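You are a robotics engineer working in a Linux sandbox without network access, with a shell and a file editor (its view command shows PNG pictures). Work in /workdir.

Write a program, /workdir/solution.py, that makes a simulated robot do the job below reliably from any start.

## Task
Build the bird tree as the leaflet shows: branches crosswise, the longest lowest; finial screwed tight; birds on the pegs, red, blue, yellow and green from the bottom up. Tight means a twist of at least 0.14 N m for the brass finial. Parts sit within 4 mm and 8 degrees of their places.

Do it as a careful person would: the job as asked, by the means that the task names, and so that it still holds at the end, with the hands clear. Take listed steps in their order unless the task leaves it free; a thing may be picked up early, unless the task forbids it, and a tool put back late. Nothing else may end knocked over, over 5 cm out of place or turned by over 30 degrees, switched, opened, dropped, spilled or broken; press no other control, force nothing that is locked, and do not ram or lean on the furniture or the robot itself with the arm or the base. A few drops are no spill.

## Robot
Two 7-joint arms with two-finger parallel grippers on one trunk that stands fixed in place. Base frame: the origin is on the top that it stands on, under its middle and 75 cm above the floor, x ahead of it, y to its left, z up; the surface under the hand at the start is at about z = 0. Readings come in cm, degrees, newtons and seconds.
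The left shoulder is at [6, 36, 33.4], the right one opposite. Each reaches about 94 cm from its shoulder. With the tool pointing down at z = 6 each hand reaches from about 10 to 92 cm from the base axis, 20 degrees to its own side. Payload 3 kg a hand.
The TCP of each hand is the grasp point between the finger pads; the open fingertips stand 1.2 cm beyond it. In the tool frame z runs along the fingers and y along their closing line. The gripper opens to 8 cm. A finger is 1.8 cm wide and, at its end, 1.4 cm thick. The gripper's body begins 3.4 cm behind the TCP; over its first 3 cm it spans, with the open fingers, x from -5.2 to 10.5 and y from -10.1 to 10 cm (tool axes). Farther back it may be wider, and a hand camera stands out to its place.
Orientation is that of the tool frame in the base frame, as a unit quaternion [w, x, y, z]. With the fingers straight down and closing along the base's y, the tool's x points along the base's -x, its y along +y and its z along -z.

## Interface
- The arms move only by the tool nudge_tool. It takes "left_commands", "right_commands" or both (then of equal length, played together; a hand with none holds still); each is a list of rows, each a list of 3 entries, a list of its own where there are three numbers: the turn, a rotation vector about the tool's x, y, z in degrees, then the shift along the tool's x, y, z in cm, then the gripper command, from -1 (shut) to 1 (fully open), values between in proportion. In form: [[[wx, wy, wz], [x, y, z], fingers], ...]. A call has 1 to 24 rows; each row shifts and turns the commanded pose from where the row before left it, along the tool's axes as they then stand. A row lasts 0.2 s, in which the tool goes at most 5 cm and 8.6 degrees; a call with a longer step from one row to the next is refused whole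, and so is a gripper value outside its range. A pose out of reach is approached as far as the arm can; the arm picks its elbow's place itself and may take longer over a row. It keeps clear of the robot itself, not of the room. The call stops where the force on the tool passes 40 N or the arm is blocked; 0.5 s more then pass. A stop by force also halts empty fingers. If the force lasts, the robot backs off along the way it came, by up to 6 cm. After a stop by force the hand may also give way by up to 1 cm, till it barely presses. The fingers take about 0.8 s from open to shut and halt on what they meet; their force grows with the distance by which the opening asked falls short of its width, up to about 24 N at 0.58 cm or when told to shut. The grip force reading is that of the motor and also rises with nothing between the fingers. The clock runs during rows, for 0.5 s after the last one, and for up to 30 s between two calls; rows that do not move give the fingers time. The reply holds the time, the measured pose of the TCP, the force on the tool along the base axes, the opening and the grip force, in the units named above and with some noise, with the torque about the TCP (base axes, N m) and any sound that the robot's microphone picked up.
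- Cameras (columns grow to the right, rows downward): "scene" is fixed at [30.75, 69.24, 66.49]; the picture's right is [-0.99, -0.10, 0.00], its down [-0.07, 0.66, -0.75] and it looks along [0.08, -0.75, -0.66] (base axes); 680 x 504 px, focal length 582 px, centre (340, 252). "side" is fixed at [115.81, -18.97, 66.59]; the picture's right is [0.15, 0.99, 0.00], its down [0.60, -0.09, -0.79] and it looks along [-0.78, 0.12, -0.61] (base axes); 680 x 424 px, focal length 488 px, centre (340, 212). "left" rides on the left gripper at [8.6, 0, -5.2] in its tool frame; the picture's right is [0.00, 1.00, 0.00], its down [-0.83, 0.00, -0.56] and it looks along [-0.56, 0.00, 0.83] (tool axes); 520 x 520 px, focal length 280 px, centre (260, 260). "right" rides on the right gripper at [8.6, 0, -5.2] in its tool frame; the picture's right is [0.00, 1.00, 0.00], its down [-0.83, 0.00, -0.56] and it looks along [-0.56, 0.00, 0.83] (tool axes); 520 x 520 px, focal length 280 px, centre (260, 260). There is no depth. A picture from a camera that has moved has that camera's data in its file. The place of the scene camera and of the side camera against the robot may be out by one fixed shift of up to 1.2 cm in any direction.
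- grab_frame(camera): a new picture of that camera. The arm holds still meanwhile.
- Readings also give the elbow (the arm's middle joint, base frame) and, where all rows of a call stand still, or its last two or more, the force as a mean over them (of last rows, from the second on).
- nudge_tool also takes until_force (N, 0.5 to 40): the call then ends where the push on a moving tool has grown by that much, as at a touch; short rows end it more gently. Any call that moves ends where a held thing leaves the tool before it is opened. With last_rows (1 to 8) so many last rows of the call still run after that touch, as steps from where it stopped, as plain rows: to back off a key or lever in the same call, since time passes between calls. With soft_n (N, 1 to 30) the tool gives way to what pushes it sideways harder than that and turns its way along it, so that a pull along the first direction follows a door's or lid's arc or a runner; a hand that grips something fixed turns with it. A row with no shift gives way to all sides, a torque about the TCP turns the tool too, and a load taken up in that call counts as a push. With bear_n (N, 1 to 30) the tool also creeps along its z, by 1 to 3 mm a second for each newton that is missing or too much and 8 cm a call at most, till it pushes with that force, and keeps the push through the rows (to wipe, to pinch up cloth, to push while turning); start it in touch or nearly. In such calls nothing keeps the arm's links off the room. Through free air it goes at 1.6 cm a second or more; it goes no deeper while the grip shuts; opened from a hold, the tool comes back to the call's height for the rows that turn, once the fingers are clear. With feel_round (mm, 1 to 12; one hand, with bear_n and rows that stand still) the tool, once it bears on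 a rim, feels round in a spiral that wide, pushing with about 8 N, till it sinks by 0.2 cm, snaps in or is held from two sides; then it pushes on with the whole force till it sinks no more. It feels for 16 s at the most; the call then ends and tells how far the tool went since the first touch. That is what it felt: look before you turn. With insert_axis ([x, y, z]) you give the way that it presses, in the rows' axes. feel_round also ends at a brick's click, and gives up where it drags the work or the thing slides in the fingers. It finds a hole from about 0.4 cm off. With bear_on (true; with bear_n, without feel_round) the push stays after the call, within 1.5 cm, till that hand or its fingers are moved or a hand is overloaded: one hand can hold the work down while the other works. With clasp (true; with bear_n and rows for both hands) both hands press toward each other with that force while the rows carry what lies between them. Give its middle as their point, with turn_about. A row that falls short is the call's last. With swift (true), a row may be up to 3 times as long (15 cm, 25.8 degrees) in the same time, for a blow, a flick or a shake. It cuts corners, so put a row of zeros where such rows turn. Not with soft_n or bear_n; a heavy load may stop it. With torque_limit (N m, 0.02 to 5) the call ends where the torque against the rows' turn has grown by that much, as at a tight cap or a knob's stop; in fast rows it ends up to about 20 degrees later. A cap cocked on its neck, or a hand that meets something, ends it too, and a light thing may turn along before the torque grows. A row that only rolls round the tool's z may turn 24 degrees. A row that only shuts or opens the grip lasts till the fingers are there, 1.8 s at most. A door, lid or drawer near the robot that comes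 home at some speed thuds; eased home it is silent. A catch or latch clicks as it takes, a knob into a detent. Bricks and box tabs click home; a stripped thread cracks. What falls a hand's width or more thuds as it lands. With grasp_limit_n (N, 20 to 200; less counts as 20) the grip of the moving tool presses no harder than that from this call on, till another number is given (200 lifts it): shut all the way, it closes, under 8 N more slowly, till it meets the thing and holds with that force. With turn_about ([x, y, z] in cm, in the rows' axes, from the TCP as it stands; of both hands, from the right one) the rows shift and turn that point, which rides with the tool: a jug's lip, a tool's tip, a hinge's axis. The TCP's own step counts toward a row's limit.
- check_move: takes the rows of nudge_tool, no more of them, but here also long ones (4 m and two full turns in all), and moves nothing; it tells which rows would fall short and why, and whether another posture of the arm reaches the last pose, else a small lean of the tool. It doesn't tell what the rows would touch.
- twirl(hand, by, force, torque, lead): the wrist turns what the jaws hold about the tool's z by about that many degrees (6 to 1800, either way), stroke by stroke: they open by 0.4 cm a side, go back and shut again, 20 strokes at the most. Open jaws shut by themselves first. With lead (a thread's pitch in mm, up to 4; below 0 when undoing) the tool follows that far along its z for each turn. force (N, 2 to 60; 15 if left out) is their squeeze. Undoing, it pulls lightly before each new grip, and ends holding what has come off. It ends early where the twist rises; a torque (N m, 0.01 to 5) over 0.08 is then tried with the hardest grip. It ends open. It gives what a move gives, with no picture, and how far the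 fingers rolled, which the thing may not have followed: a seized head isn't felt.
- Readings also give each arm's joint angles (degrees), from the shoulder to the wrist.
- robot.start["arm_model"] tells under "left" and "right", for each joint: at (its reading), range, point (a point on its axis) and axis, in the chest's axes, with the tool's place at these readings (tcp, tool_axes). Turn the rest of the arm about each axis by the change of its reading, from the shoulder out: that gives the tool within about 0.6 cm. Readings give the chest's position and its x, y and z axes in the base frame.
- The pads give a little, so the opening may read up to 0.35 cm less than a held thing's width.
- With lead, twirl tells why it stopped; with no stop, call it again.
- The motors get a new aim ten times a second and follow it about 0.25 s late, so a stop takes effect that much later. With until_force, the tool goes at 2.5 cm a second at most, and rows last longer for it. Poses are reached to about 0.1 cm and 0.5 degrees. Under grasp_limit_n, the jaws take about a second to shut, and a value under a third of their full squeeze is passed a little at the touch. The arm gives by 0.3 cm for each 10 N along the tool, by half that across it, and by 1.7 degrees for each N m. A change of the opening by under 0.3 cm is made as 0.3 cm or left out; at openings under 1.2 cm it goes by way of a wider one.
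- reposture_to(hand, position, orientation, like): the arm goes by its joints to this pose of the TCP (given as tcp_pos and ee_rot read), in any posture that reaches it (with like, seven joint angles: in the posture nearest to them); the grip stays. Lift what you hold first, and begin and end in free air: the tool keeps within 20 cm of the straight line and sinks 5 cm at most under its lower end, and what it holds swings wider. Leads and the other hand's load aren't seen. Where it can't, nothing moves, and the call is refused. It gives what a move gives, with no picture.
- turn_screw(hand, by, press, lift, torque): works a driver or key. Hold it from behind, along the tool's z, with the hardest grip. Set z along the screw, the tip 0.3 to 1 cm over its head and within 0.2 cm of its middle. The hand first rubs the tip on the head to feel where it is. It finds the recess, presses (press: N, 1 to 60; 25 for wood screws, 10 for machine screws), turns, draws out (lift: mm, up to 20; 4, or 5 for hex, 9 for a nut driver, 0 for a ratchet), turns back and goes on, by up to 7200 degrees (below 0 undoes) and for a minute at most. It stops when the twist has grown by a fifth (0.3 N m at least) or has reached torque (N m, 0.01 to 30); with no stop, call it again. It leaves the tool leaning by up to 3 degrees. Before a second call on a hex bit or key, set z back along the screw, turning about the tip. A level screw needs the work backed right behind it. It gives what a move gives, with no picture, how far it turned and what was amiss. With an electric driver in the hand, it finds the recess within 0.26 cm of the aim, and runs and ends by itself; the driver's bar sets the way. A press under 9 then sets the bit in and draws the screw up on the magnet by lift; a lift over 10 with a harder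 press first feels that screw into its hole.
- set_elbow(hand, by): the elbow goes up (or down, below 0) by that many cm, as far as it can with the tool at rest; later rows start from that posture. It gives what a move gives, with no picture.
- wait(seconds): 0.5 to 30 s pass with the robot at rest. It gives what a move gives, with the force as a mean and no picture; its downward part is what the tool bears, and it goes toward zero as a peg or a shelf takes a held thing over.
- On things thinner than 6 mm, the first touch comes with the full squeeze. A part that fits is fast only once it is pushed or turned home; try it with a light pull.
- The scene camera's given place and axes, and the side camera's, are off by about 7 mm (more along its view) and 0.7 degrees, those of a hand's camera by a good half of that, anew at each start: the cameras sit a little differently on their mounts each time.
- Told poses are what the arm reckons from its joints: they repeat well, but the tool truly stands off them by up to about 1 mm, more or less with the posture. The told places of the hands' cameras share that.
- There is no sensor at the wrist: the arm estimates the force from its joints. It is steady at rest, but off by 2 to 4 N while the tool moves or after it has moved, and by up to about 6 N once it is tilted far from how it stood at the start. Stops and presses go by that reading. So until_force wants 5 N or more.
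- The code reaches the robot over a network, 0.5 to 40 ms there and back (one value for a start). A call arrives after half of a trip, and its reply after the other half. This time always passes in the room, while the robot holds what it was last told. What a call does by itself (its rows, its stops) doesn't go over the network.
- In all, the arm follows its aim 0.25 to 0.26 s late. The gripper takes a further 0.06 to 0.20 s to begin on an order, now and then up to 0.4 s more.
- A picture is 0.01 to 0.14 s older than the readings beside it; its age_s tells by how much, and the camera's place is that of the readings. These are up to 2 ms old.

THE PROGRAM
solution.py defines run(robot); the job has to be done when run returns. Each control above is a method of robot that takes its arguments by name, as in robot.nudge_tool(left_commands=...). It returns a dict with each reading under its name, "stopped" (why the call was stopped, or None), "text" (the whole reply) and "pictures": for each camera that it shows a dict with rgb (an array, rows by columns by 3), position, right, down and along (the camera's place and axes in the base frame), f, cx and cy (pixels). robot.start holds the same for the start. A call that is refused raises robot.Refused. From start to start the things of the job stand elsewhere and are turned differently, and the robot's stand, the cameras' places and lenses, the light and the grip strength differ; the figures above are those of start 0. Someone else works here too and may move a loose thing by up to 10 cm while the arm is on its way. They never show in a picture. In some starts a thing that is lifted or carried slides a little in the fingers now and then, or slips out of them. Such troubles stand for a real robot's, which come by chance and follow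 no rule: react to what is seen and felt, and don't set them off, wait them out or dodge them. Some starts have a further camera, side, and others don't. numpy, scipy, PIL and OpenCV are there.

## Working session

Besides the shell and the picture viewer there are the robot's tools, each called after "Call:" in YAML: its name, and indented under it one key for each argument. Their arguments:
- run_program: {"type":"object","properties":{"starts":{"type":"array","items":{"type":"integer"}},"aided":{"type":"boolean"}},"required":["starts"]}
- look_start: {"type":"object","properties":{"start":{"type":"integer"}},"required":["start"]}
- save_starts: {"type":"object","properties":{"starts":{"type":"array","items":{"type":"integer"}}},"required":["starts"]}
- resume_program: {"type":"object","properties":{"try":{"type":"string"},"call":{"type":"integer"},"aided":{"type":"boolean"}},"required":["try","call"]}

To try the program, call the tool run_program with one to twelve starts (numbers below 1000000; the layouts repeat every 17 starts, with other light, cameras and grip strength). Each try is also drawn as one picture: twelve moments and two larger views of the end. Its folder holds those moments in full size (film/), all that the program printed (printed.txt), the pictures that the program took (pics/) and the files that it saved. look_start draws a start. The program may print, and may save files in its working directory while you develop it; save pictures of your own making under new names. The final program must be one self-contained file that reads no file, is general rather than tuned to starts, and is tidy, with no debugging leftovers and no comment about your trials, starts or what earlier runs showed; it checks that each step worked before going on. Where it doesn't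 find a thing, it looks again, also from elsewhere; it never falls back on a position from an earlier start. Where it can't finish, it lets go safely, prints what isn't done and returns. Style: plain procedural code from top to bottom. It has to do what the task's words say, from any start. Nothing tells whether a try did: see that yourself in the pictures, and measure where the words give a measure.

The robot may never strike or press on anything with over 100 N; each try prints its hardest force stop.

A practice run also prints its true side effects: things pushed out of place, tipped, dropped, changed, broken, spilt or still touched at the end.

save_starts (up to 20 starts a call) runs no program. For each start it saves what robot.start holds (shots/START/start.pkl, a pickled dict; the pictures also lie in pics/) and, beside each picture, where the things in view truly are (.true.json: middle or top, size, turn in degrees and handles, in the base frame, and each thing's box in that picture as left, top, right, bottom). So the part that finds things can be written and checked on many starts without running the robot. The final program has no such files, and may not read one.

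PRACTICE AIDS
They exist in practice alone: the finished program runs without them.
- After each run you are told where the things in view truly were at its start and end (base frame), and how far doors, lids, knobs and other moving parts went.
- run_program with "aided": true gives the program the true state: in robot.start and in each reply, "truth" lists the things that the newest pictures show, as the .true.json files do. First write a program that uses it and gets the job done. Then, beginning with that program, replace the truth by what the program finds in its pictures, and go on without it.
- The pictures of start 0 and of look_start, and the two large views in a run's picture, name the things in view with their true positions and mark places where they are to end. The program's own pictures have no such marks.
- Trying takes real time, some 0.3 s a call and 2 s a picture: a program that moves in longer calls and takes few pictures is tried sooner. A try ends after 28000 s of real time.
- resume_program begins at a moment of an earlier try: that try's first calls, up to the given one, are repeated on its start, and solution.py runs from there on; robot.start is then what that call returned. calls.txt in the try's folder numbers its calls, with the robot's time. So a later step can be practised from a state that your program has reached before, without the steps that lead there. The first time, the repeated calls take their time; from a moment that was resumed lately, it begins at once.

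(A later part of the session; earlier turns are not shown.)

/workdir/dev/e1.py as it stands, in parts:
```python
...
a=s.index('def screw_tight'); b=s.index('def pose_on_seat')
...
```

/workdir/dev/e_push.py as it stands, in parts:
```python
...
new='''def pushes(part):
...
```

Call:
run_program:
  starts: [1012,1013,1014,1015,1016,1017,1018,1019,1020,1021,1022,1023]

```text
start 1012: the program ran to its end; ended at 1413 s after 879 calls; force stops 0; side effects: none; picture: runs/058_start1012/film.png
truly, at the start (base frame, cm): square tree stem middle [41.7, -44.0, 2.5], turned -79.0 degrees; wooden spacer middle [69.6, -6.7, 1.4], turned -107.0 degrees; perching bird middle [43.6, -3.3, 3.1], turned 65.0 degrees; perching bird middle [50.2, 25.8, 3.1], turned -173.0 degrees; perching bird middle [42.7, 17.8, 3.1], turned -165.0 degrees; wooden spacer middle [68.4, 8.0, 1.4], turned -88.0 degrees; long branch middle [52.3, -41.5, 2.2], turned 90.0 degrees; perching bird middle [58.5, -0.9, 3.1], turned -171.0 degrees; longest branch middle [47.0, -47.0, 2.2], turned 90.0 degrees; wooden spacer middle [45.3, 25.0, 2.8], turned -21.0 degrees; perching bird middle [43.7, 3.3, 3.1], turned 41.0 degrees; perching bird middle [69.6, 22.3, 1.9], turned -170.0 degrees; perching bird middle [33.8, 9.7, 1.4], turned -86.0 degrees; wooden spacer middle [56.5, 17.0, 2.8], turned -168.0 degrees; shortest branch middle [62.0, -29.5, 2.2], turned -13.0 degrees; perching bird middle [67.8, -14.6, 1.9], turned 169.0 degrees
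truly, at the end (base frame, cm): square tree stem middle [52.5, -17.0, 11.8], turned -91.0 degrees; wooden spacer middle [52.5, -17.0, 5.6], turned 25.0 degrees; perching bird middle [52.0, -27.3, 10.0], turned 90.0 degrees; perching bird middle [52.3, -6.7, 10.0], turned 90.0 degrees; perching bird middle [43.3, -16.9, 14.2], turned 91.0 degrees; wooden spacer middle [52.6, -17.0, 9.8], turned -52.0 degrees; long branch middle [52.5, -17.0, 12.3], turned 179.0 degrees; perching bird middle [60.8, -17.1, 14.2], turned 90.0 degrees; longest branch middle [52.6, -17.0, 8.1], turned -91.0 degrees; wooden spacer middle [52.5, -17.0, 18.1], turned -112.0 degrees; perching bird middle [52.0, -23.4, 18.4], turned 90.0 degrees; perching bird middle [52.2, -10.6, 18.4], turned 90.0 degrees; perching bird middle [47.4, -16.9, 22.6], turned 91.0 degrees; wooden spacer middle [52.5, -17.0, 14.0], turned 134.0 degrees; shortest branch middle [52.5, -17.0, 20.7], turned -1.0 degrees; perching bird middle [56.9, -17.0, 22.6], turned 90.0 degrees
The bird tree is built.

start 1013: the program ran to its end; ended at 1375 s after 868 calls; force stops 0; side effects: none; picture: runs/058_start1013/film.png
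truly, at the start (base frame, cm): square tree stem middle [41.7, -44.0, 2.5], turned -93.0 degrees; wooden spacer middle [69.8, 5.1, 1.4], turned -79.0 degrees; perching bird middle [62.0, -1.0, 3.1], turned -25.0 degrees; perching bird middle [35.3, 17.8, 1.9], turned -65.0 degrees; perching bird middle [60.8, 12.2, 3.1], turned -146.0 degrees; wooden spacer middle [62.9, -12.5, 2.8], turned 11.0 degrees; long branch middle [52.3, -41.5, 2.2], turned 90.0 degrees; perching bird middle [47.1, 3.6, 3.1], turned 90.0 degrees; longest branch middle [47.0, -47.0, 2.2], turned 90.0 degrees; wooden spacer middle [67.5, 17.3, 1.6], turned -94.0 degrees; perching bird middle [70.2, 10.0, 1.1], turned -132.0 degrees; perching bird middle [54.3, 19.3, 3.1], turned -148.0 degrees; perching bird middle [49.9, 10.7, 3.1], turned 2.0 degrees; wooden spacer middle [46.9, 24.8, 2.8], turned 108.0 degrees; shortest branch middle [67.7, -45.1, 1.4], turned -91.0 degrees; perching bird middle [69.5, -4.8, 1.9], turned 65.0 degrees
truly, at the end (base frame, cm): square tree stem middle [52.5, -17.0, 11.8], turned 90.0 degrees; wooden spacer middle [52.5, -17.0, 5.6], turned -65.0 degrees; perching bird middle [52.2, -6.7, 10.0], turned 90.0 degrees; perching bird middle [52.0, -27.3, 10.0], turned 90.0 degrees; perching bird middle [60.8, -17.1, 14.2], turned 89.0 degrees; wooden spacer middle [52.5, -17.0, 18.1], turned 72.0 degrees; long branch middle [52.5, -17.0, 12.3], turned -1.0 degrees; perching bird middle [43.3, -16.9, 14.2], turned 90.0 degrees; longest branch middle [52.5, -17.0, 8.1], turned -91.0 degrees; wooden spacer middle [52.4, -17.0, 9.8], turned -91.0 degrees; perching bird middle [52.1, -23.5, 18.4], turned 89.0 degrees; perching bird middle [52.0, -10.7, 18.4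], turned 90.0 degrees; perching bird middle [56.8, -17.1, 22.6], turned 91.0 degrees; wooden spacer middle [52.5, -17.1, 14.0], turned -10.0 degrees; shortest branch middle [52.4, -17.1, 20.7], turned 0.0 degrees; perching bird middle [47.2, -17.1, 22.6], turned 91.0 degrees
stem: it cannot go on as it is held
spacer 3: stopped in row 3 (right hand): the held thing left the tool; the commanded pose is now the measured one
spacer 3: it slipped out of the fingers
The bird tree is built.

start 1014: the program ran to its end; ended at 1404 s after 881 calls; force stops 0; side effects: none; picture: runs/058_start1014/film.png
truly, at the start (base frame, cm): square tree stem middle [41.7, -44.0, 2.5], turned -99.0 degrees; wooden spacer middle [67.7, 8.9, 1.4], turned -86.0 degrees; perching bird middle [43.6, -3.3, 3.1], turned 65.0 degrees; perching bird middle [51.6, 9.3, 3.1], turned 115.0 degrees; perching bird middle [65.8, 14.5, 3.1], turned -34.0 degrees; wooden spacer middle [36.2, 3.4, 2.0], turned 85.0 degrees; long branch middle [52.3, -41.5, 2.2], turned 90.0 degrees; perching bird middle [61.8, -6.7, 3.1], turned -5.0 degrees; longest branch middle [47.0, -47.0, 2.2], turned 90.0 degrees; wooden spacer middle [64.0, 23.3, 2.8], turned 151.0 degrees; perching bird middle [62.9, 1.4, 3.1], turned 24.0 degrees; perching bird middle [42.9, 25.6, 3.1], turned -69.0 degrees; perching bird middle [35.6, 12.4, 1.9], turned -84.0 degrees; wooden spacer middle [45.7, 19.2, 2.8], turned -6.0 degrees; shortest branch middle [33.9, -50.0, 1.0], turned 127.0 degrees; perching bird middle [52.0, 2.0, 3.1], turned 102.0 degrees
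truly, at the end (base frame, cm): square tree stem middle [52.5, -17.0, 11.8], turned 89.0 degrees; wooden spacer middle [52.6, -17.0, 5.6], turned 84.0 degrees; perching bird middle [52.2, -6.7, 10.0], turned 90.0 degrees; perching bird middle [51.9, -27.3, 10.0], turned 90.0 degrees; perching bird middle [43.3, -16.8, 14.2], turned 90.0 degrees; wooden spacer middle [52.5, -16.9, 9.8], turned 49.0 degrees; long branch middle [52.5, -17.0, 12.3], turned -1.0 degrees; perching bird middle [60.9, -17.1, 14.2], turned 90.0 degrees; longest branch middle [52.5, -17.0, 8.1], turned -91.0 degrees; wooden spacer middle [52.5, -16.9, 14.0], turned 101.0 degrees; perching bird middle [52.2, -10.5, 18.4], turned 92.0 degrees; perching bird middle [52.1, -23.2, 18.4], turned 90.0 degrees; perching bird middle [47.3, -16.8, 22.6], turned 90.0 degrees; wooden spacer middle [52.6, -17.0, 18.1], turned -43.0 degrees; shortest branch middle [52.6, -16.9, 20.7], turned 179.0 degrees; perching bird middle [57.0, -16.9, 22.6], turned 91.0 degrees
spacer 1: it lies otherwise than it did
The bird tree is built.

start 1015: the program ran to its end; ended at 1358 s after 878 calls; force stops 0; side effects: none; picture: runs/058_start1015/film.png
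truly, at the start (base frame, cm): square tree stem middle [41.7, -44.0, 2.5], turned -66.0 degrees; wooden spacer middle [63.3, -12.4, 2.8], turned -69.0 degrees; perching bird middle [49.4, 5.5, 3.1], turned -24.0 degrees; perching bird middle [48.3, 26.5, 3.1], turned -54.0 degrees; perching bird middle [40.9, 23.3, 3.1], turned 91.0 degrees; wooden spacer middle [70.1, -10.0, 1.6], turned 131.0 degrees; long branch middle [52.3, -41.5, 2.2], turned 90.0 degrees; perching bird middle [67.7, 3.8, 1.9], turned -16.0 degrees; longest branch middle [47.0, -47.0, 2.2], turned 90.0 degrees; wooden spacer middle [57.4, 22.5, 2.8], turned -102.0 degrees; perching bird middle [70.3, -1.1, 1.1], turned -134.0 degrees; perching bird middle [40.9, 17.2, 3.1], turned -169.0 degrees; perching bird middle [39.4, 10.6, 3.1], turned -29.0 degrees; wooden spacer middle [68.3, 20.2, 1.6], turned -84.0 degrees; shortest branch middle [64.8, -44.4, 2.2], turned -109.0 degrees; perching bird middle [51.8, -3.1, 3.1], turned 29.0 degrees
truly, at the end (base frame, cm): square tree stem middle [52.5, -17.0, 11.8], turned -90.0 degrees; wooden spacer middle [52.5, -17.0, 18.1], turned -37.0 degrees; perching bird middle [52.1, -6.8, 10.0], turned 91.0 degrees; perching bird middle [52.1, -27.2, 10.0], turned 90.0 degrees; perching bird middle [43.3, -16.8, 14.2], turned 90.0 degrees; wooden spacer middle [52.5, -17.1, 9.8], turned -179.0 degrees; long branch middle [52.5, -17.0, 12.3], turned 179.0 degrees; perching bird middle [60.9, -17.2, 14.2], turned 90.0 degrees; longest branch middle [52.5, -17.0, 8.1], turned -90.0 degrees; wooden spacer middle [52.5, -17.1, 5.6], turned -44.0 degrees; perching bird middle [52.1, -23.4, 18.4], turned 90.0 degrees; perching bird middle [52.1, -10.7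, 18.4], turned 90.0 degrees; perching bird middle [56.9, -17.0, 22.6], turned 90.0 degrees; wooden spacer middle [52.5, -17.0, 14.0], turned -174.0 degrees; shortest branch middle [52.6, -17.0, 20.7], turned 180.0 degrees; perching bird middle [47.3, -17.0, 22.6], turned 91.0 degrees
spacer 4: stopped in row 3 (right hand): the held thing left the tool; the commanded pose is now the measured one
spacer 4: it slipped out of the fingers
The bird tree is built.

start 1016: the program ran to its end; ended at 1503 s after 986 calls; force stops 0; side effects: none; picture: runs/058_start1016/film.png
truly, at the start (base frame, cm): square tree stem middle [53.5, -29.9, 2.5], turned -48.0 degrees; wooden spacer middle [36.8, 26.0, 1.6], turned -114.0 degrees; perching bird middle [34.0, 11.2, 3.1], turned -126.0 degrees; perching bird middle [24.0, 14.1, 3.1], turned 35.0 degrees; perching bird middle [12.3, 22.5, 3.1], turned -37.0 degrees; wooden spacer middle [47.0, 15.3, 1.4], turned 133.0 degrees; long branch middle [47.7, -15.6, 2.2], turned -133.0 degrees; perching bird middle [28.9, 7.6, 3.1], turned 146.0 degrees; longest branch middle [59.4, -28.3, 2.2], turned 135.0 degrees; wooden spacer middle [25.0, 20.1, 2.8], turned 29.0 degrees; perching bird middle [40.7, 20.0, 1.9], turned 18.0 degrees; perching bird middle [16.6, 17.4, 3.1], turned -155.0 degrees; perching bird middle [17.0, 9.3, 3.1], turned 124.0 degrees; wooden spacer middle [26.0, 36.3, 1.6], turned -34.0 degrees; shortest branch middle [66.4, -5.2, 1.8], turned 83.0 degrees; perching bird middle [19.3, -4.4, 1.4], turned -43.0 degrees
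truly, at the end (base frame, cm): square tree stem middle [42.1, -3.2, 11.8], turned 135.0 degrees; wooden spacer middle [42.1, -3.3, 14.0], turned -130.0 degrees; perching bird middle [49.1, -10.8, 10.0], turned 135.0 degrees; perching bird middle [34.6, 3.8, 10.0], turned 135.0 degrees; perching bird middle [35.5, -9.7, 14.2], turned 135.0 degrees; wooden spacer middle [42.1, -3.2, 5.6], turned 111.0 degrees; long branch middle [42.1, -3.2, 12.3], turned -136.0 degrees; perching bird middle [48.0, 2.6, 14.2], turned 135.0 degrees; longest branch middle [42.1, -3.2, 8.1], turned 135.0 degrees; wooden spacer middle [42.1, -3.3, 18.1], turned -10.0 degrees; perching bird middle [37.4, 1.0, 18.4], turned 133.0 degrees; perching bird middle [46.3, -8.1, 18.4], turned 135.0 degrees; perching bird middle [45.2, -0.2, 22.6], turned 135.0 degrees; wooden spacer middle [42.1, -3.2, 9.8], turned -18.0 degrees; shortest branch middle [42.1, -3.3, 20.7], turned 45.0 degrees; perching bird middle [38.3, -6.9, 22.6], turned 133.0 degrees
first red bird: it cannot go on as it is held
second yellow bird: it would not go on
second yellow bird: it would not go on
The bird tree is built.

start 1017: the program ran to its end; ended at 1469 s after 887 calls; force stops 0; side effects: none; picture: runs/058_start1017/film.png
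truly, at the start (base frame, cm): square tree stem middle [41.7, -44.0, 2.5], turned -102.0 degrees; wooden spacer middle [59.4, -3.7, 2.8], turned -9.0 degrees; perching bird middle [45.8, -0.9, 3.1], turned 85.0 degrees; perching bird middle [52.1, 7.3, 3.1], turned -45.0 degrees; perching bird middle [49.5, 21.6, 3.1], turned 121.0 degrees; wooden spacer middle [63.8, 7.3, 2.8], turned 98.0 degrees; long branch middle [52.3, -41.5, 2.2], turned 90.0 degrees; perching bird middle [70.2, -3.2, 1.9], turned -140.0 degrees; longest branch middle [47.0, -47.0, 2.2], turned 90.0 degrees; wooden spacer middle [63.4, 17.5, 2.8], turned -11.0 degrees; perching bird middle [70.8, 2.5, 1.9], turned -75.0 degrees; perching bird middle [56.4, 19.7, 3.1], turned -127.0 degrees; perching bird middle [33.0, 7.0, 1.6], turned -83.0 degrees; wooden spacer middle [62.8, 24.6, 2.8], turned 155.0 degrees; shortest branch middle [65.3, -30.7, 2.2], turned -59.0 degrees; perching bird middle [71.1, -13.7, 1.6], turned 97.0 degrees
truly, at the end (base frame, cm): square tree stem middle [52.5, -17.0, 11.8], turned -91.0 degrees; wooden spacer middle [52.5, -17.0, 5.6], turned -42.0 degrees; perching bird middle [52.2, -6.7, 10.0], turned 91.0 degrees; perching bird middle [52.0, -27.3, 10.0], turned 91.0 degrees; perching bird middle [43.4, -16.9, 14.2], turned 90.0 degrees; wooden spacer middle [52.6, -17.0, 14.0], turned 78.0 degrees; long branch middle [52.6, -17.0, 12.3], turned 179.0 degrees; perching bird middle [60.9, -17.1, 14.2], turned 89.0 degrees; longest branch middle [52.5, -17.0, 8.1], turned -91.0 degrees; wooden spacer middle [52.5, -17.0, 9.8], turned 42.0 degrees; perching bird middle [52.1, -23.3, 18.4], turned 89.0 degrees; perching bird middle [52.2, -10.6, 18.4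], turned 90.0 degrees; perching bird middle [47.3, -17.0, 22.6], turned 90.0 degrees; wooden spacer middle [52.5, -17.0, 18.1], turned 89.0 degrees; shortest branch middle [52.5, -17.0, 20.7], turned -1.0 degrees; perching bird middle [56.9, -17.2, 22.6], turned 91.0 degrees
The bird tree is built.

start 1018: the program ran to its end; ended at 1340 s after 838 calls; force stops 0; side effects: none; picture: runs/058_start1018/film.png
truly, at the start (base frame, cm): square tree stem middle [41.7, -44.0, 2.5], turned -95.0 degrees; wooden spacer middle [65.6, -1.9, 2.8], turned -38.0 degrees; perching bird middle [67.7, -9.5, 1.9], turned -170.0 degrees; perching bird middle [33.2, 7.5, 1.9], turned -106.0 degrees; perching bird middle [58.9, 11.4, 3.1], turned 39.0 degrees; wooden spacer middle [41.9, 2.7, 2.8], turned -133.0 degrees; long branch middle [52.3, -41.5, 2.2], turned 90.0 degrees; perching bird middle [65.6, 8.0, 3.1], turned 172.0 degrees; longest branch middle [47.0, -47.0, 2.2], turned 90.0 degrees; wooden spacer middle [35.9, 12.6, 1.4], turned 92.0 degrees; perching bird middle [47.3, 3.1, 3.1], turned -177.0 degrees; perching bird middle [49.5, 23.5, 3.1], turned -137.0 degrees; perching bird middle [46.9, 9.8, 3.1], turned 51.0 degrees; wooden spacer middle [65.0, 18.9, 2.8], turned 89.0 degrees; shortest branch middle [68.0, -27.4, 1.5], turned -100.0 degrees; perching bird middle [61.8, -10.7, 3.1], turned 153.0 degrees
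truly, at the end (base frame, cm): square tree stem middle [52.5, -17.0, 11.8], turned -90.0 degrees; wooden spacer middle [52.5, -16.9, 18.1], turned -46.0 degrees; perching bird middle [52.3, -6.7, 10.0], turned 89.0 degrees; perching bird middle [51.8, -27.3, 10.0], turned 89.0 degrees; perching bird middle [43.4, -16.9, 14.2], turned 90.0 degrees; wooden spacer middle [52.6, -17.0, 14.0], turned -133.0 degrees; long branch middle [52.6, -17.0, 12.3], turned -1.0 degrees; perching bird middle [61.0, -17.1, 14.2], turned 91.0 degrees; longest branch middle [52.5, -17.0, 8.1], turned -92.0 degrees; wooden spacer middle [52.5, -17.0, 5.6], turned 21.0 degrees; perching bird middle [52.0, -23.3, 18.4], turned 89.0 degrees; perching bird middle [52.3, -10.6, 18.4], turned 88.0 degrees; perching bird middle [47.4, -16.9, 22.6], turned 91.0 degrees; wooden spacer middle [52.5, -17.0, 9.8], turned 88.0 degrees; shortest branch middle [52.6, -16.9, 20.7], turned 180.0 degrees; perching bird middle [56.9, -16.9, 22.6], turned 91.0 degrees
first red bird: it is not where it was
The bird tree is built.

start 1019: the program ran to its end; ended at 1379 s after 885 calls; force stops 0; side effects: none; picture: runs/058_start1019/film.png
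truly, at the start (base frame, cm): square tree stem middle [41.7, -44.0, 2.5], turned -82.0 degrees; wooden spacer middle [40.1, -1.7, 2.8], turned -174.0 degrees; perching bird middle [70.4, -13.2, 1.4], turned 63.0 degrees; perching bird middle [33.4, 13.5, 1.9], turned 133.0 degrees; perching bird middle [67.6, 13.5, 1.9], turned 159.0 degrees; wooden spacer middle [62.5, 3.8, 2.8], turned -179.0 degrees; long branch middle [52.3, -41.5, 2.2], turned 90.0 degrees; perching bird middle [58.4, -1.6, 3.1], turned -95.0 degrees; longest branch middle [47.0, -47.0, 2.2], turned 90.0 degrees; wooden spacer middle [59.0, 23.8, 2.8], turned -23.0 degrees; perching bird middle [67.7, 0.2, 1.9], turned 41.0 degrees; perching bird middle [70.1, 24.8, 1.7], turned 91.0 degrees; perching bird middle [35.2, 8.1, 1.9], turned -65.0 degrees; wooden spacer middle [48.9, 20.2, 2.8], turned 85.0 degrees; shortest branch middle [70.2, -44.0, 1.0], turned 74.0 degrees; perching bird middle [56.6, 3.2, 3.1], turned 172.0 degrees
truly, at the end (base frame, cm): square tree stem middle [52.5, -17.0, 11.8], turned -90.0 degrees; wooden spacer middle [52.6, -17.0, 18.1], turned -177.0 degrees; perching bird middle [52.1, -6.7, 10.0], turned 90.0 degrees; perching bird middle [52.2, -27.3, 10.0], turned 90.0 degrees; perching bird middle [43.2, -17.0, 14.2], turned 90.0 degrees; wooden spacer middle [52.5, -17.0, 14.0], turned -165.0 degrees; long branch middle [52.5, -17.0, 12.3], turned 180.0 degrees; perching bird middle [60.9, -17.1, 14.2], turned 91.0 degrees; longest branch middle [52.6, -17.0, 8.1], turned -90.0 degrees; wooden spacer middle [52.5, -17.0, 9.8], turned 173.0 degrees; perching bird middle [52.1, -10.6, 18.4], turned 90.0 degrees; perching bird middle [52.1, -23.4, 18.4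], turned 90.0 degrees; perching bird middle [47.3, -17.1, 22.6], turned 90.0 degrees; wooden spacer middle [52.5, -16.9, 5.6], turned -3.0 degrees; shortest branch middle [52.5, -17.1, 20.7], turned 0.0 degrees; perching bird middle [56.8, -17.1, 22.6], turned 90.0 degrees
The bird tree is built.

start 1020: the program ran to its end; ended at 1358 s after 860 calls; force stops 0; side effects: none; picture: runs/058_start1020/film.png
truly, at the start (base frame, cm): square tree stem middle [53.5, -29.9, 2.5], turned -32.0 degrees; wooden spacer middle [48.6, 14.7, 1.4], turned -45.0 degrees; perching bird middle [26.1, 0.2, 3.1], turned 110.0 degrees; perching bird middle [22.8, 14.8, 3.1], turned 160.0 degrees; perching bird middle [9.6, 15.9, 3.1], turned 112.0 degrees; wooden spacer middle [33.2, 20.4, 2.8], turned -51.0 degrees; long branch middle [59.3, -20.6, 2.2], turned 135.0 degrees; perching bird middle [24.4, 5.9, 3.1], turned 135.0 degrees; longest branch middle [59.4, -28.3, 2.2], turned 135.0 degrees; wooden spacer middle [18.2, 25.0, 2.8], turned 161.0 degrees; perching bird middle [33.9, 12.1, 3.1], turned 51.0 degrees; perching bird middle [5.7, 11.4, 1.9], turned -58.0 degrees; perching bird middle [17.0, 9.3, 3.1], turned 124.0 degrees; wooden spacer middle [25.4, 31.3, 2.8], turned 140.0 degrees; shortest branch middle [58.2, 2.8, 1.0], turned 128.0 degrees; perching bird middle [31.8, 6.1, 3.1], turned 74.0 degrees
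truly, at the end (base frame, cm): square tree stem middle [42.1, -3.2, 11.8], turned 134.0 degrees; wooden spacer middle [42.1, -3.2, 5.6], turned -156.0 degrees; perching bird middle [34.5, 3.9, 10.0], turned 135.0 degrees; perching bird middle [49.1, -10.8, 10.0], turned 136.0 degrees; perching bird middle [48.0, 2.8, 14.2], turned 135.0 degrees; wooden spacer middle [42.1, -3.1, 9.8], turned -5.0 degrees; long branch middle [42.1, -3.2, 12.3], turned -135.0 degrees; perching bird middle [35.6, -9.7, 14.2], turned 135.0 degrees; longest branch middle [42.1, -3.2, 8.1], turned 135.0 degrees; wooden spacer middle [42.2, -3.2, 18.1], turned 57.0 degrees; perching bird middle [37.4, 1.0, 18.4], turned 135.0 degrees; perching bird middle [46.3, -8.1, 18.4], turned 135.0 degrees; perching bird middle [45.3, -0.2, 22.6], turned 135.0 degrees; wooden spacer middle [42.2, -3.2, 14.0], turned -178.0 degrees; shortest branch middle [42.2, -3.2, 20.7], turned 44.0 degrees; perching bird middle [38.4, -6.8, 22.6], turned 135.0 degrees
The bird tree is built.

start 1021: the program ran to its end; ended at 1430 s after 906 calls; force stops 0; side effects: none; picture: runs/058_start1021/film.png
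truly, at the start (base frame, cm): square tree stem middle [41.7, -44.0, 2.5], turned -103.0 degrees; wooden spacer middle [68.6, 2.6, 1.4], turned -96.0 degrees; perching bird middle [43.0, -0.5, 3.1], turned -18.0 degrees; perching bird middle [49.2, 9.9, 3.1], turned 157.0 degrees; perching bird middle [58.6, 17.4, 3.1], turned 49.0 degrees; wooden spacer middle [58.4, 1.5, 2.8], turned -32.0 degrees; long branch middle [52.3, -41.5, 2.2], turned 90.0 degrees; perching bird middle [65.8, -1.8, 3.1], turned -89.0 degrees; longest branch middle [47.0, -47.0, 2.2], turned 90.0 degrees; wooden spacer middle [69.7, 18.1, 1.4], turned 90.0 degrees; perching bird middle [57.8, 7.7, 3.1], turned -150.0 degrees; perching bird middle [47.6, 24.8, 3.1], turned 45.0 degrees; perching bird middle [35.7, 20.1, 1.9], turned -60.0 degrees; wooden spacer middle [52.7, 19.2, 2.8], turned 35.0 degrees; shortest branch middle [63.6, -34.7, 2.2], turned 90.0 degrees; perching bird middle [69.3, -7.6, 1.9], turned -180.0 degrees
truly, at the end (base frame, cm): square tree stem middle [52.5, -16.9, 11.8], turned -91.0 degrees; wooden spacer middle [52.5, -17.0, 5.6], turned 112.0 degrees; perching bird middle [52.0, -27.2, 10.0], turned 89.0 degrees; perching bird middle [52.2, -6.6, 10.0], turned 90.0 degrees; perching bird middle [60.9, -17.1, 14.2], turned 90.0 degrees; wooden spacer middle [52.6, -16.9, 18.1], turned -50.0 degrees; long branch middle [52.5, -17.0, 12.3], turned -1.0 degrees; perching bird middle [43.3, -16.8, 14.2], turned 90.0 degrees; longest branch middle [52.5, -17.0, 8.1], turned -91.0 degrees; wooden spacer middle [52.6, -16.9, 9.8], turned 93.0 degrees; perching bird middle [52.2, -10.5, 18.4], turned 89.0 degrees; perching bird middle [52.0, -23.3, 18.4],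 turned 90.0 degrees; perching bird middle [47.3, -16.8, 22.6], turned 90.0 degrees; wooden spacer middle [52.5, -16.9, 14.0], turned -19.0 degrees; shortest branch middle [52.5, -16.9, 20.7], turned 179.0 degrees; perching bird middle [56.9, -16.9, 22.6], turned 90.0 degrees
finial: stopped (right hand): the held thing left the tool; the commanded pose is now the measured one
finial: it slipped out of the fingers
finial: stopped (right hand): the held thing left the tool; the commanded pose is now the measured one
finial: it slipped out of the fingers
The bird tree is built.

start 1022: the program ran to its end; ended at 1469 s after 954 calls; force stops 0; side effects: none; picture: runs/058_start1022/film.png
truly, at the start (base frame, cm): square tree stem middle [41.7, -44.0, 2.5], turned -87.0 degrees; wooden spacer middle [59.5, -1.9, 2.8], turned -103.0 degrees; perching bird middle [34.2, 4.4, 1.1], turned 93.0 degrees; perching bird middle [51.6, 9.3, 3.1], turned 115.0 degrees; perching bird middle [70.6, 15.2, 1.1], turned -107.0 degrees; wooden spacer middle [64.6, 6.0, 2.8], turned -10.0 degrees; long branch middle [52.3, -41.5, 2.2], turned 90.0 degrees; perching bird middle [48.6, 2.2, 3.1], turned -8.0 degrees; longest branch middle [47.0, -47.0, 2.2], turned 90.0 degrees; wooden spacer middle [39.8, 21.9, 2.8], turned -14.0 degrees; perching bird middle [69.4, -3.7, 1.9], turned -17.0 degrees; perching bird middle [50.1, 19.2, 3.1], turned 134.0 degrees; perching bird middle [37.6, 8.1, 1.9], turned -165.0 degrees; wooden spacer middle [44.1, 11.7, 2.8], turned 26.0 degrees; shortest branch middle [67.8, -40.4, 1.9], turned -169.0 degrees; perching bird middle [61.9, -11.6, 3.1], turned -107.0 degrees
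truly, at the end (base frame, cm): square tree stem middle [52.5, -17.0, 11.8], turned 90.0 degrees; wooden spacer middle [52.5, -17.0, 5.6], turned -69.0 degrees; perching bird middle [52.1, -6.7, 10.0], turned 90.0 degrees; perching bird middle [52.1, -27.4, 10.0], turned 90.0 degrees; perching bird middle [60.9, -17.1, 14.2], turned 89.0 degrees; wooden spacer middle [52.5, -17.1, 14.0], turned -71.0 degrees; long branch middle [52.5, -17.0, 12.3], turned 180.0 degrees; perching bird middle [43.3, -17.0, 14.2], turned 90.0 degrees; longest branch middle [52.5, -17.0, 8.1], turned -90.0 degrees; wooden spacer middle [52.5, -17.0, 18.1], turned -48.0 degrees; perching bird middle [52.0, -23.3, 18.4], turned 90.0 degrees; perching bird middle [52.1, -10.6, 18.4], turned 90.0 degrees; perching bird middle [47.3, -17.0, 22.6], turned 89.0 degrees; wooden spacer middle [52.5, -17.0, 9.8], turned -37.0 degrees; shortest branch middle [52.5, -17.0, 20.7], turned 180.0 degrees; perching bird middle [56.8, -17.1, 22.6], turned 90.0 degrees
stem: it cannot go on as it is held
first red bird: it would not go on
The bird tree is built.

start 1023: the program ran to its end; ended at 1502 s after 942 calls; force stops 0; side effects: none; picture: runs/058_start1023/film.png
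truly, at the start (base frame, cm): square tree stem middle [41.7, -44.0, 2.5], turned -102.0 degrees; wooden spacer middle [58.6, -2.9, 2.8], turned -91.0 degrees; perching bird middle [70.0, 4.1, 1.9], turned -9.0 degrees; perching bird middle [51.6, 9.3, 3.1], turned 115.0 degrees; perching bird middle [43.9, 24.7, 3.1], turned -55.0 degrees; wooden spacer middle [65.5, -13.0, 2.8], turned -151.0 degrees; long branch middle [52.3, -41.5, 2.2], turned 90.0 degrees; perching bird middle [69.2, -5.6, 1.9], turned -74.0 degrees; longest branch middle [47.0, -47.0, 2.2], turned 90.0 degrees; wooden spacer middle [55.2, 23.7, 2.8], turned -8.0 degrees; perching bird middle [59.3, 4.9, 3.1], turned -147.0 degrees; perching bird middle [57.3, 17.3, 3.1], turned 31.0 degrees; perching bird middle [35.0, 6.0, 1.1], turned 126.0 degrees; wooden spacer middle [37.1, 18.2, 2.1], turned -146.0 degrees; shortest branch middle [65.6, -20.2, 2.2], turned -25.0 degrees; perching bird middle [68.7, 9.2, 1.9], turned 101.0 degrees
truly, at the end (base frame, cm): square tree stem middle [52.6, -17.1, 11.8], turned -90.0 degrees; wooden spacer middle [52.6, -17.2, 18.1], turned -91.0 degrees; perching bird middle [52.0, -27.3, 10.0], turned 89.0 degrees; perching bird middle [52.3, -6.8, 10.0], turned 90.0 degrees; perching bird middle [61.0, -17.2, 14.2], turned 90.0 degrees; wooden spacer middle [52.6, -17.1, 14.0], turned -93.0 degrees; long branch middle [52.6, -17.1, 12.3], turned -1.0 degrees; perching bird middle [43.3, -16.9, 14.2], turned 90.0 degrees; longest branch middle [52.5, -17.1, 8.1], turned -91.0 degrees; wooden spacer middle [52.6, -17.1, 9.8], turned 16.0 degrees; perching bird middle [52.2, -23.6, 18.4], turned 90.0 degrees; perching bird middle [52.3, -10.8, 18.4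], turned 90.0 degrees; perching bird middle [47.4, -17.1, 22.6], turned 91.0 degrees; wooden spacer middle [52.5, -17.0, 5.6], turned -160.0 degrees; shortest branch middle [52.6, -17.2, 20.7], turned 0.0 degrees; perching bird middle [57.0, -17.2, 22.6], turned 90.0 degrees
first red bird: it would not go on
second red bird: stopped (right hand): the held thing left the tool; the commanded pose is now the measured one
second red bird: it slipped out of the fingers
The bird tree is built.
```

```bash
cd /workdir; for d in runs/058_*; do cmp solution.py $d/solution.py && echo -n "same "; done; echo; python - <<'E'
from PIL import Image, ImageDraw
import glob
im=Image.new('RGB',(1600,1200))
for k,d in enumerate(sorted(glob.glob('runs/058_*'))):
    f=sorted(glob.glob(d+'/film/*.png'))[-1]; a=Image.open(f).convert('RGB'); w,h=a.size
    c=a.crop((int(w*.29),int(h*.22),int(w*.29+h*.55),int(h*.77))).resize((400,400),Image.LANCZOS)
    ImageDraw.Draw(c).text((5,5),d[-4:],fill=(255,0,0)); im.paste(c,(400*(k%4),400*(k//4)))
im.save('dev/o.png')
E
```

```text
same same same same same same same same same same same same 
```

View /workdir/dev/o.png

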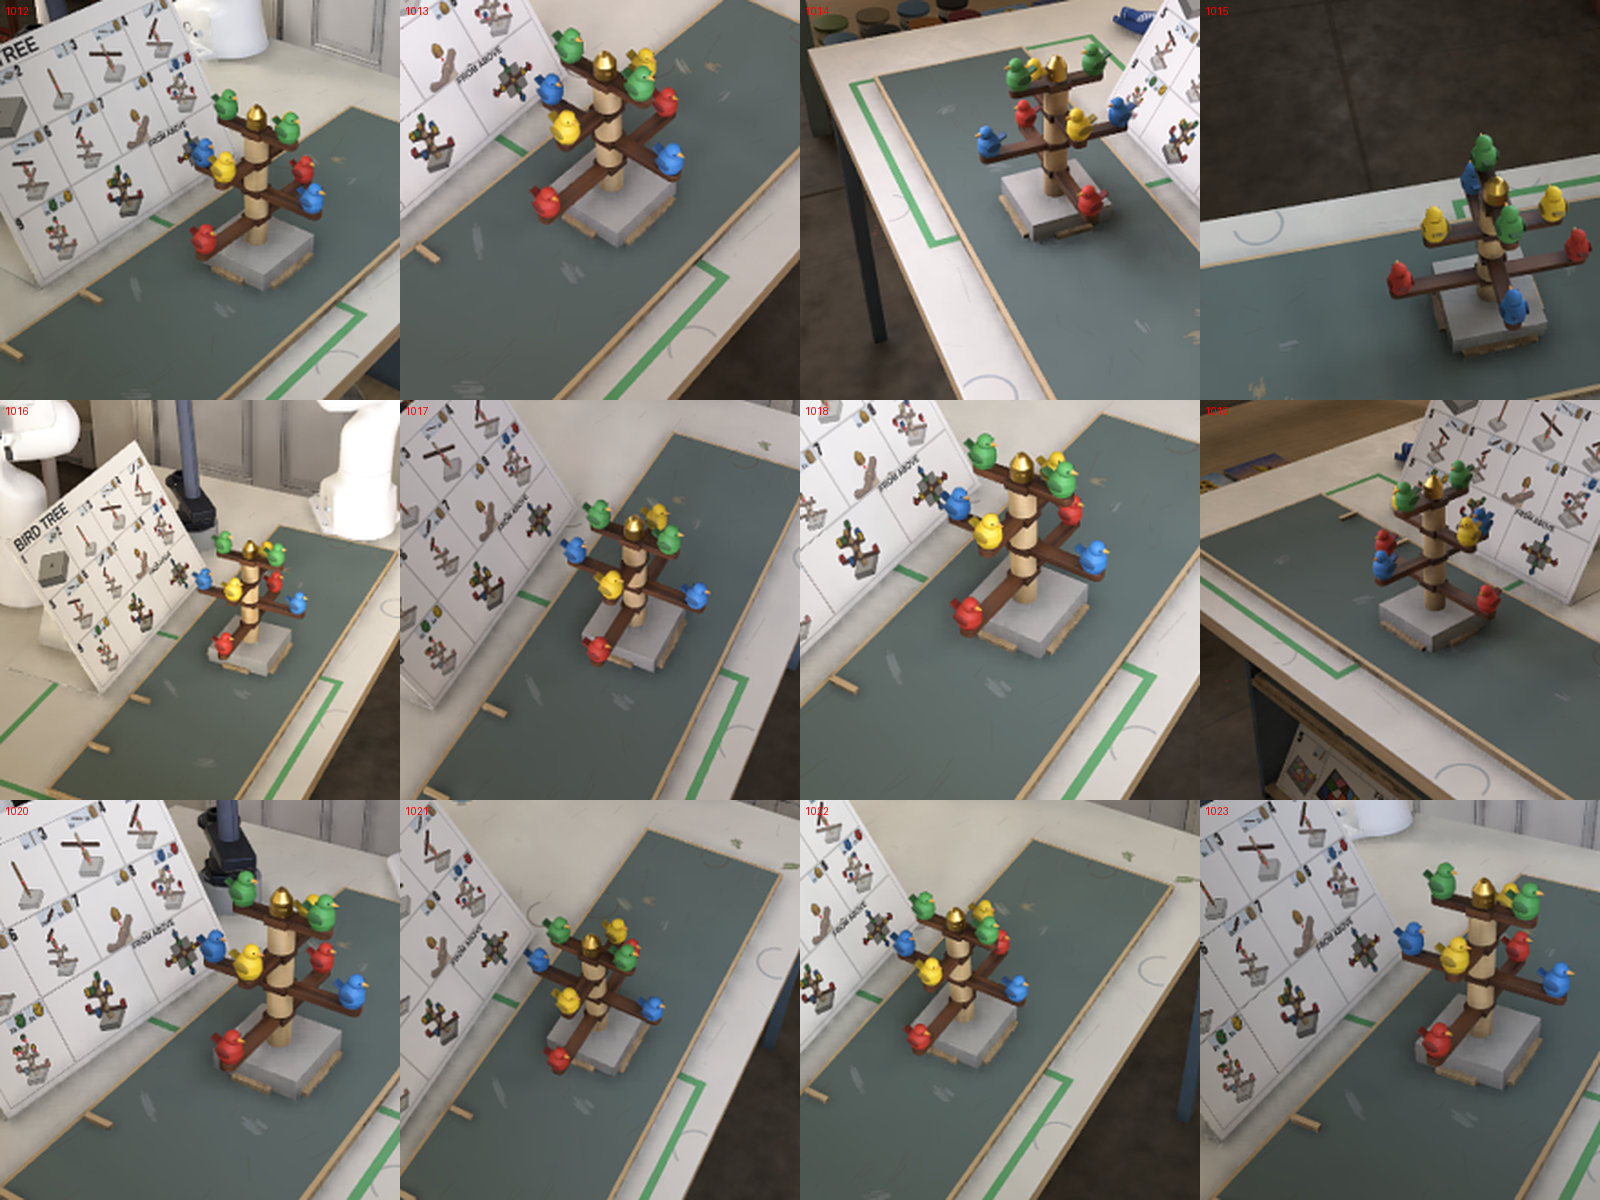

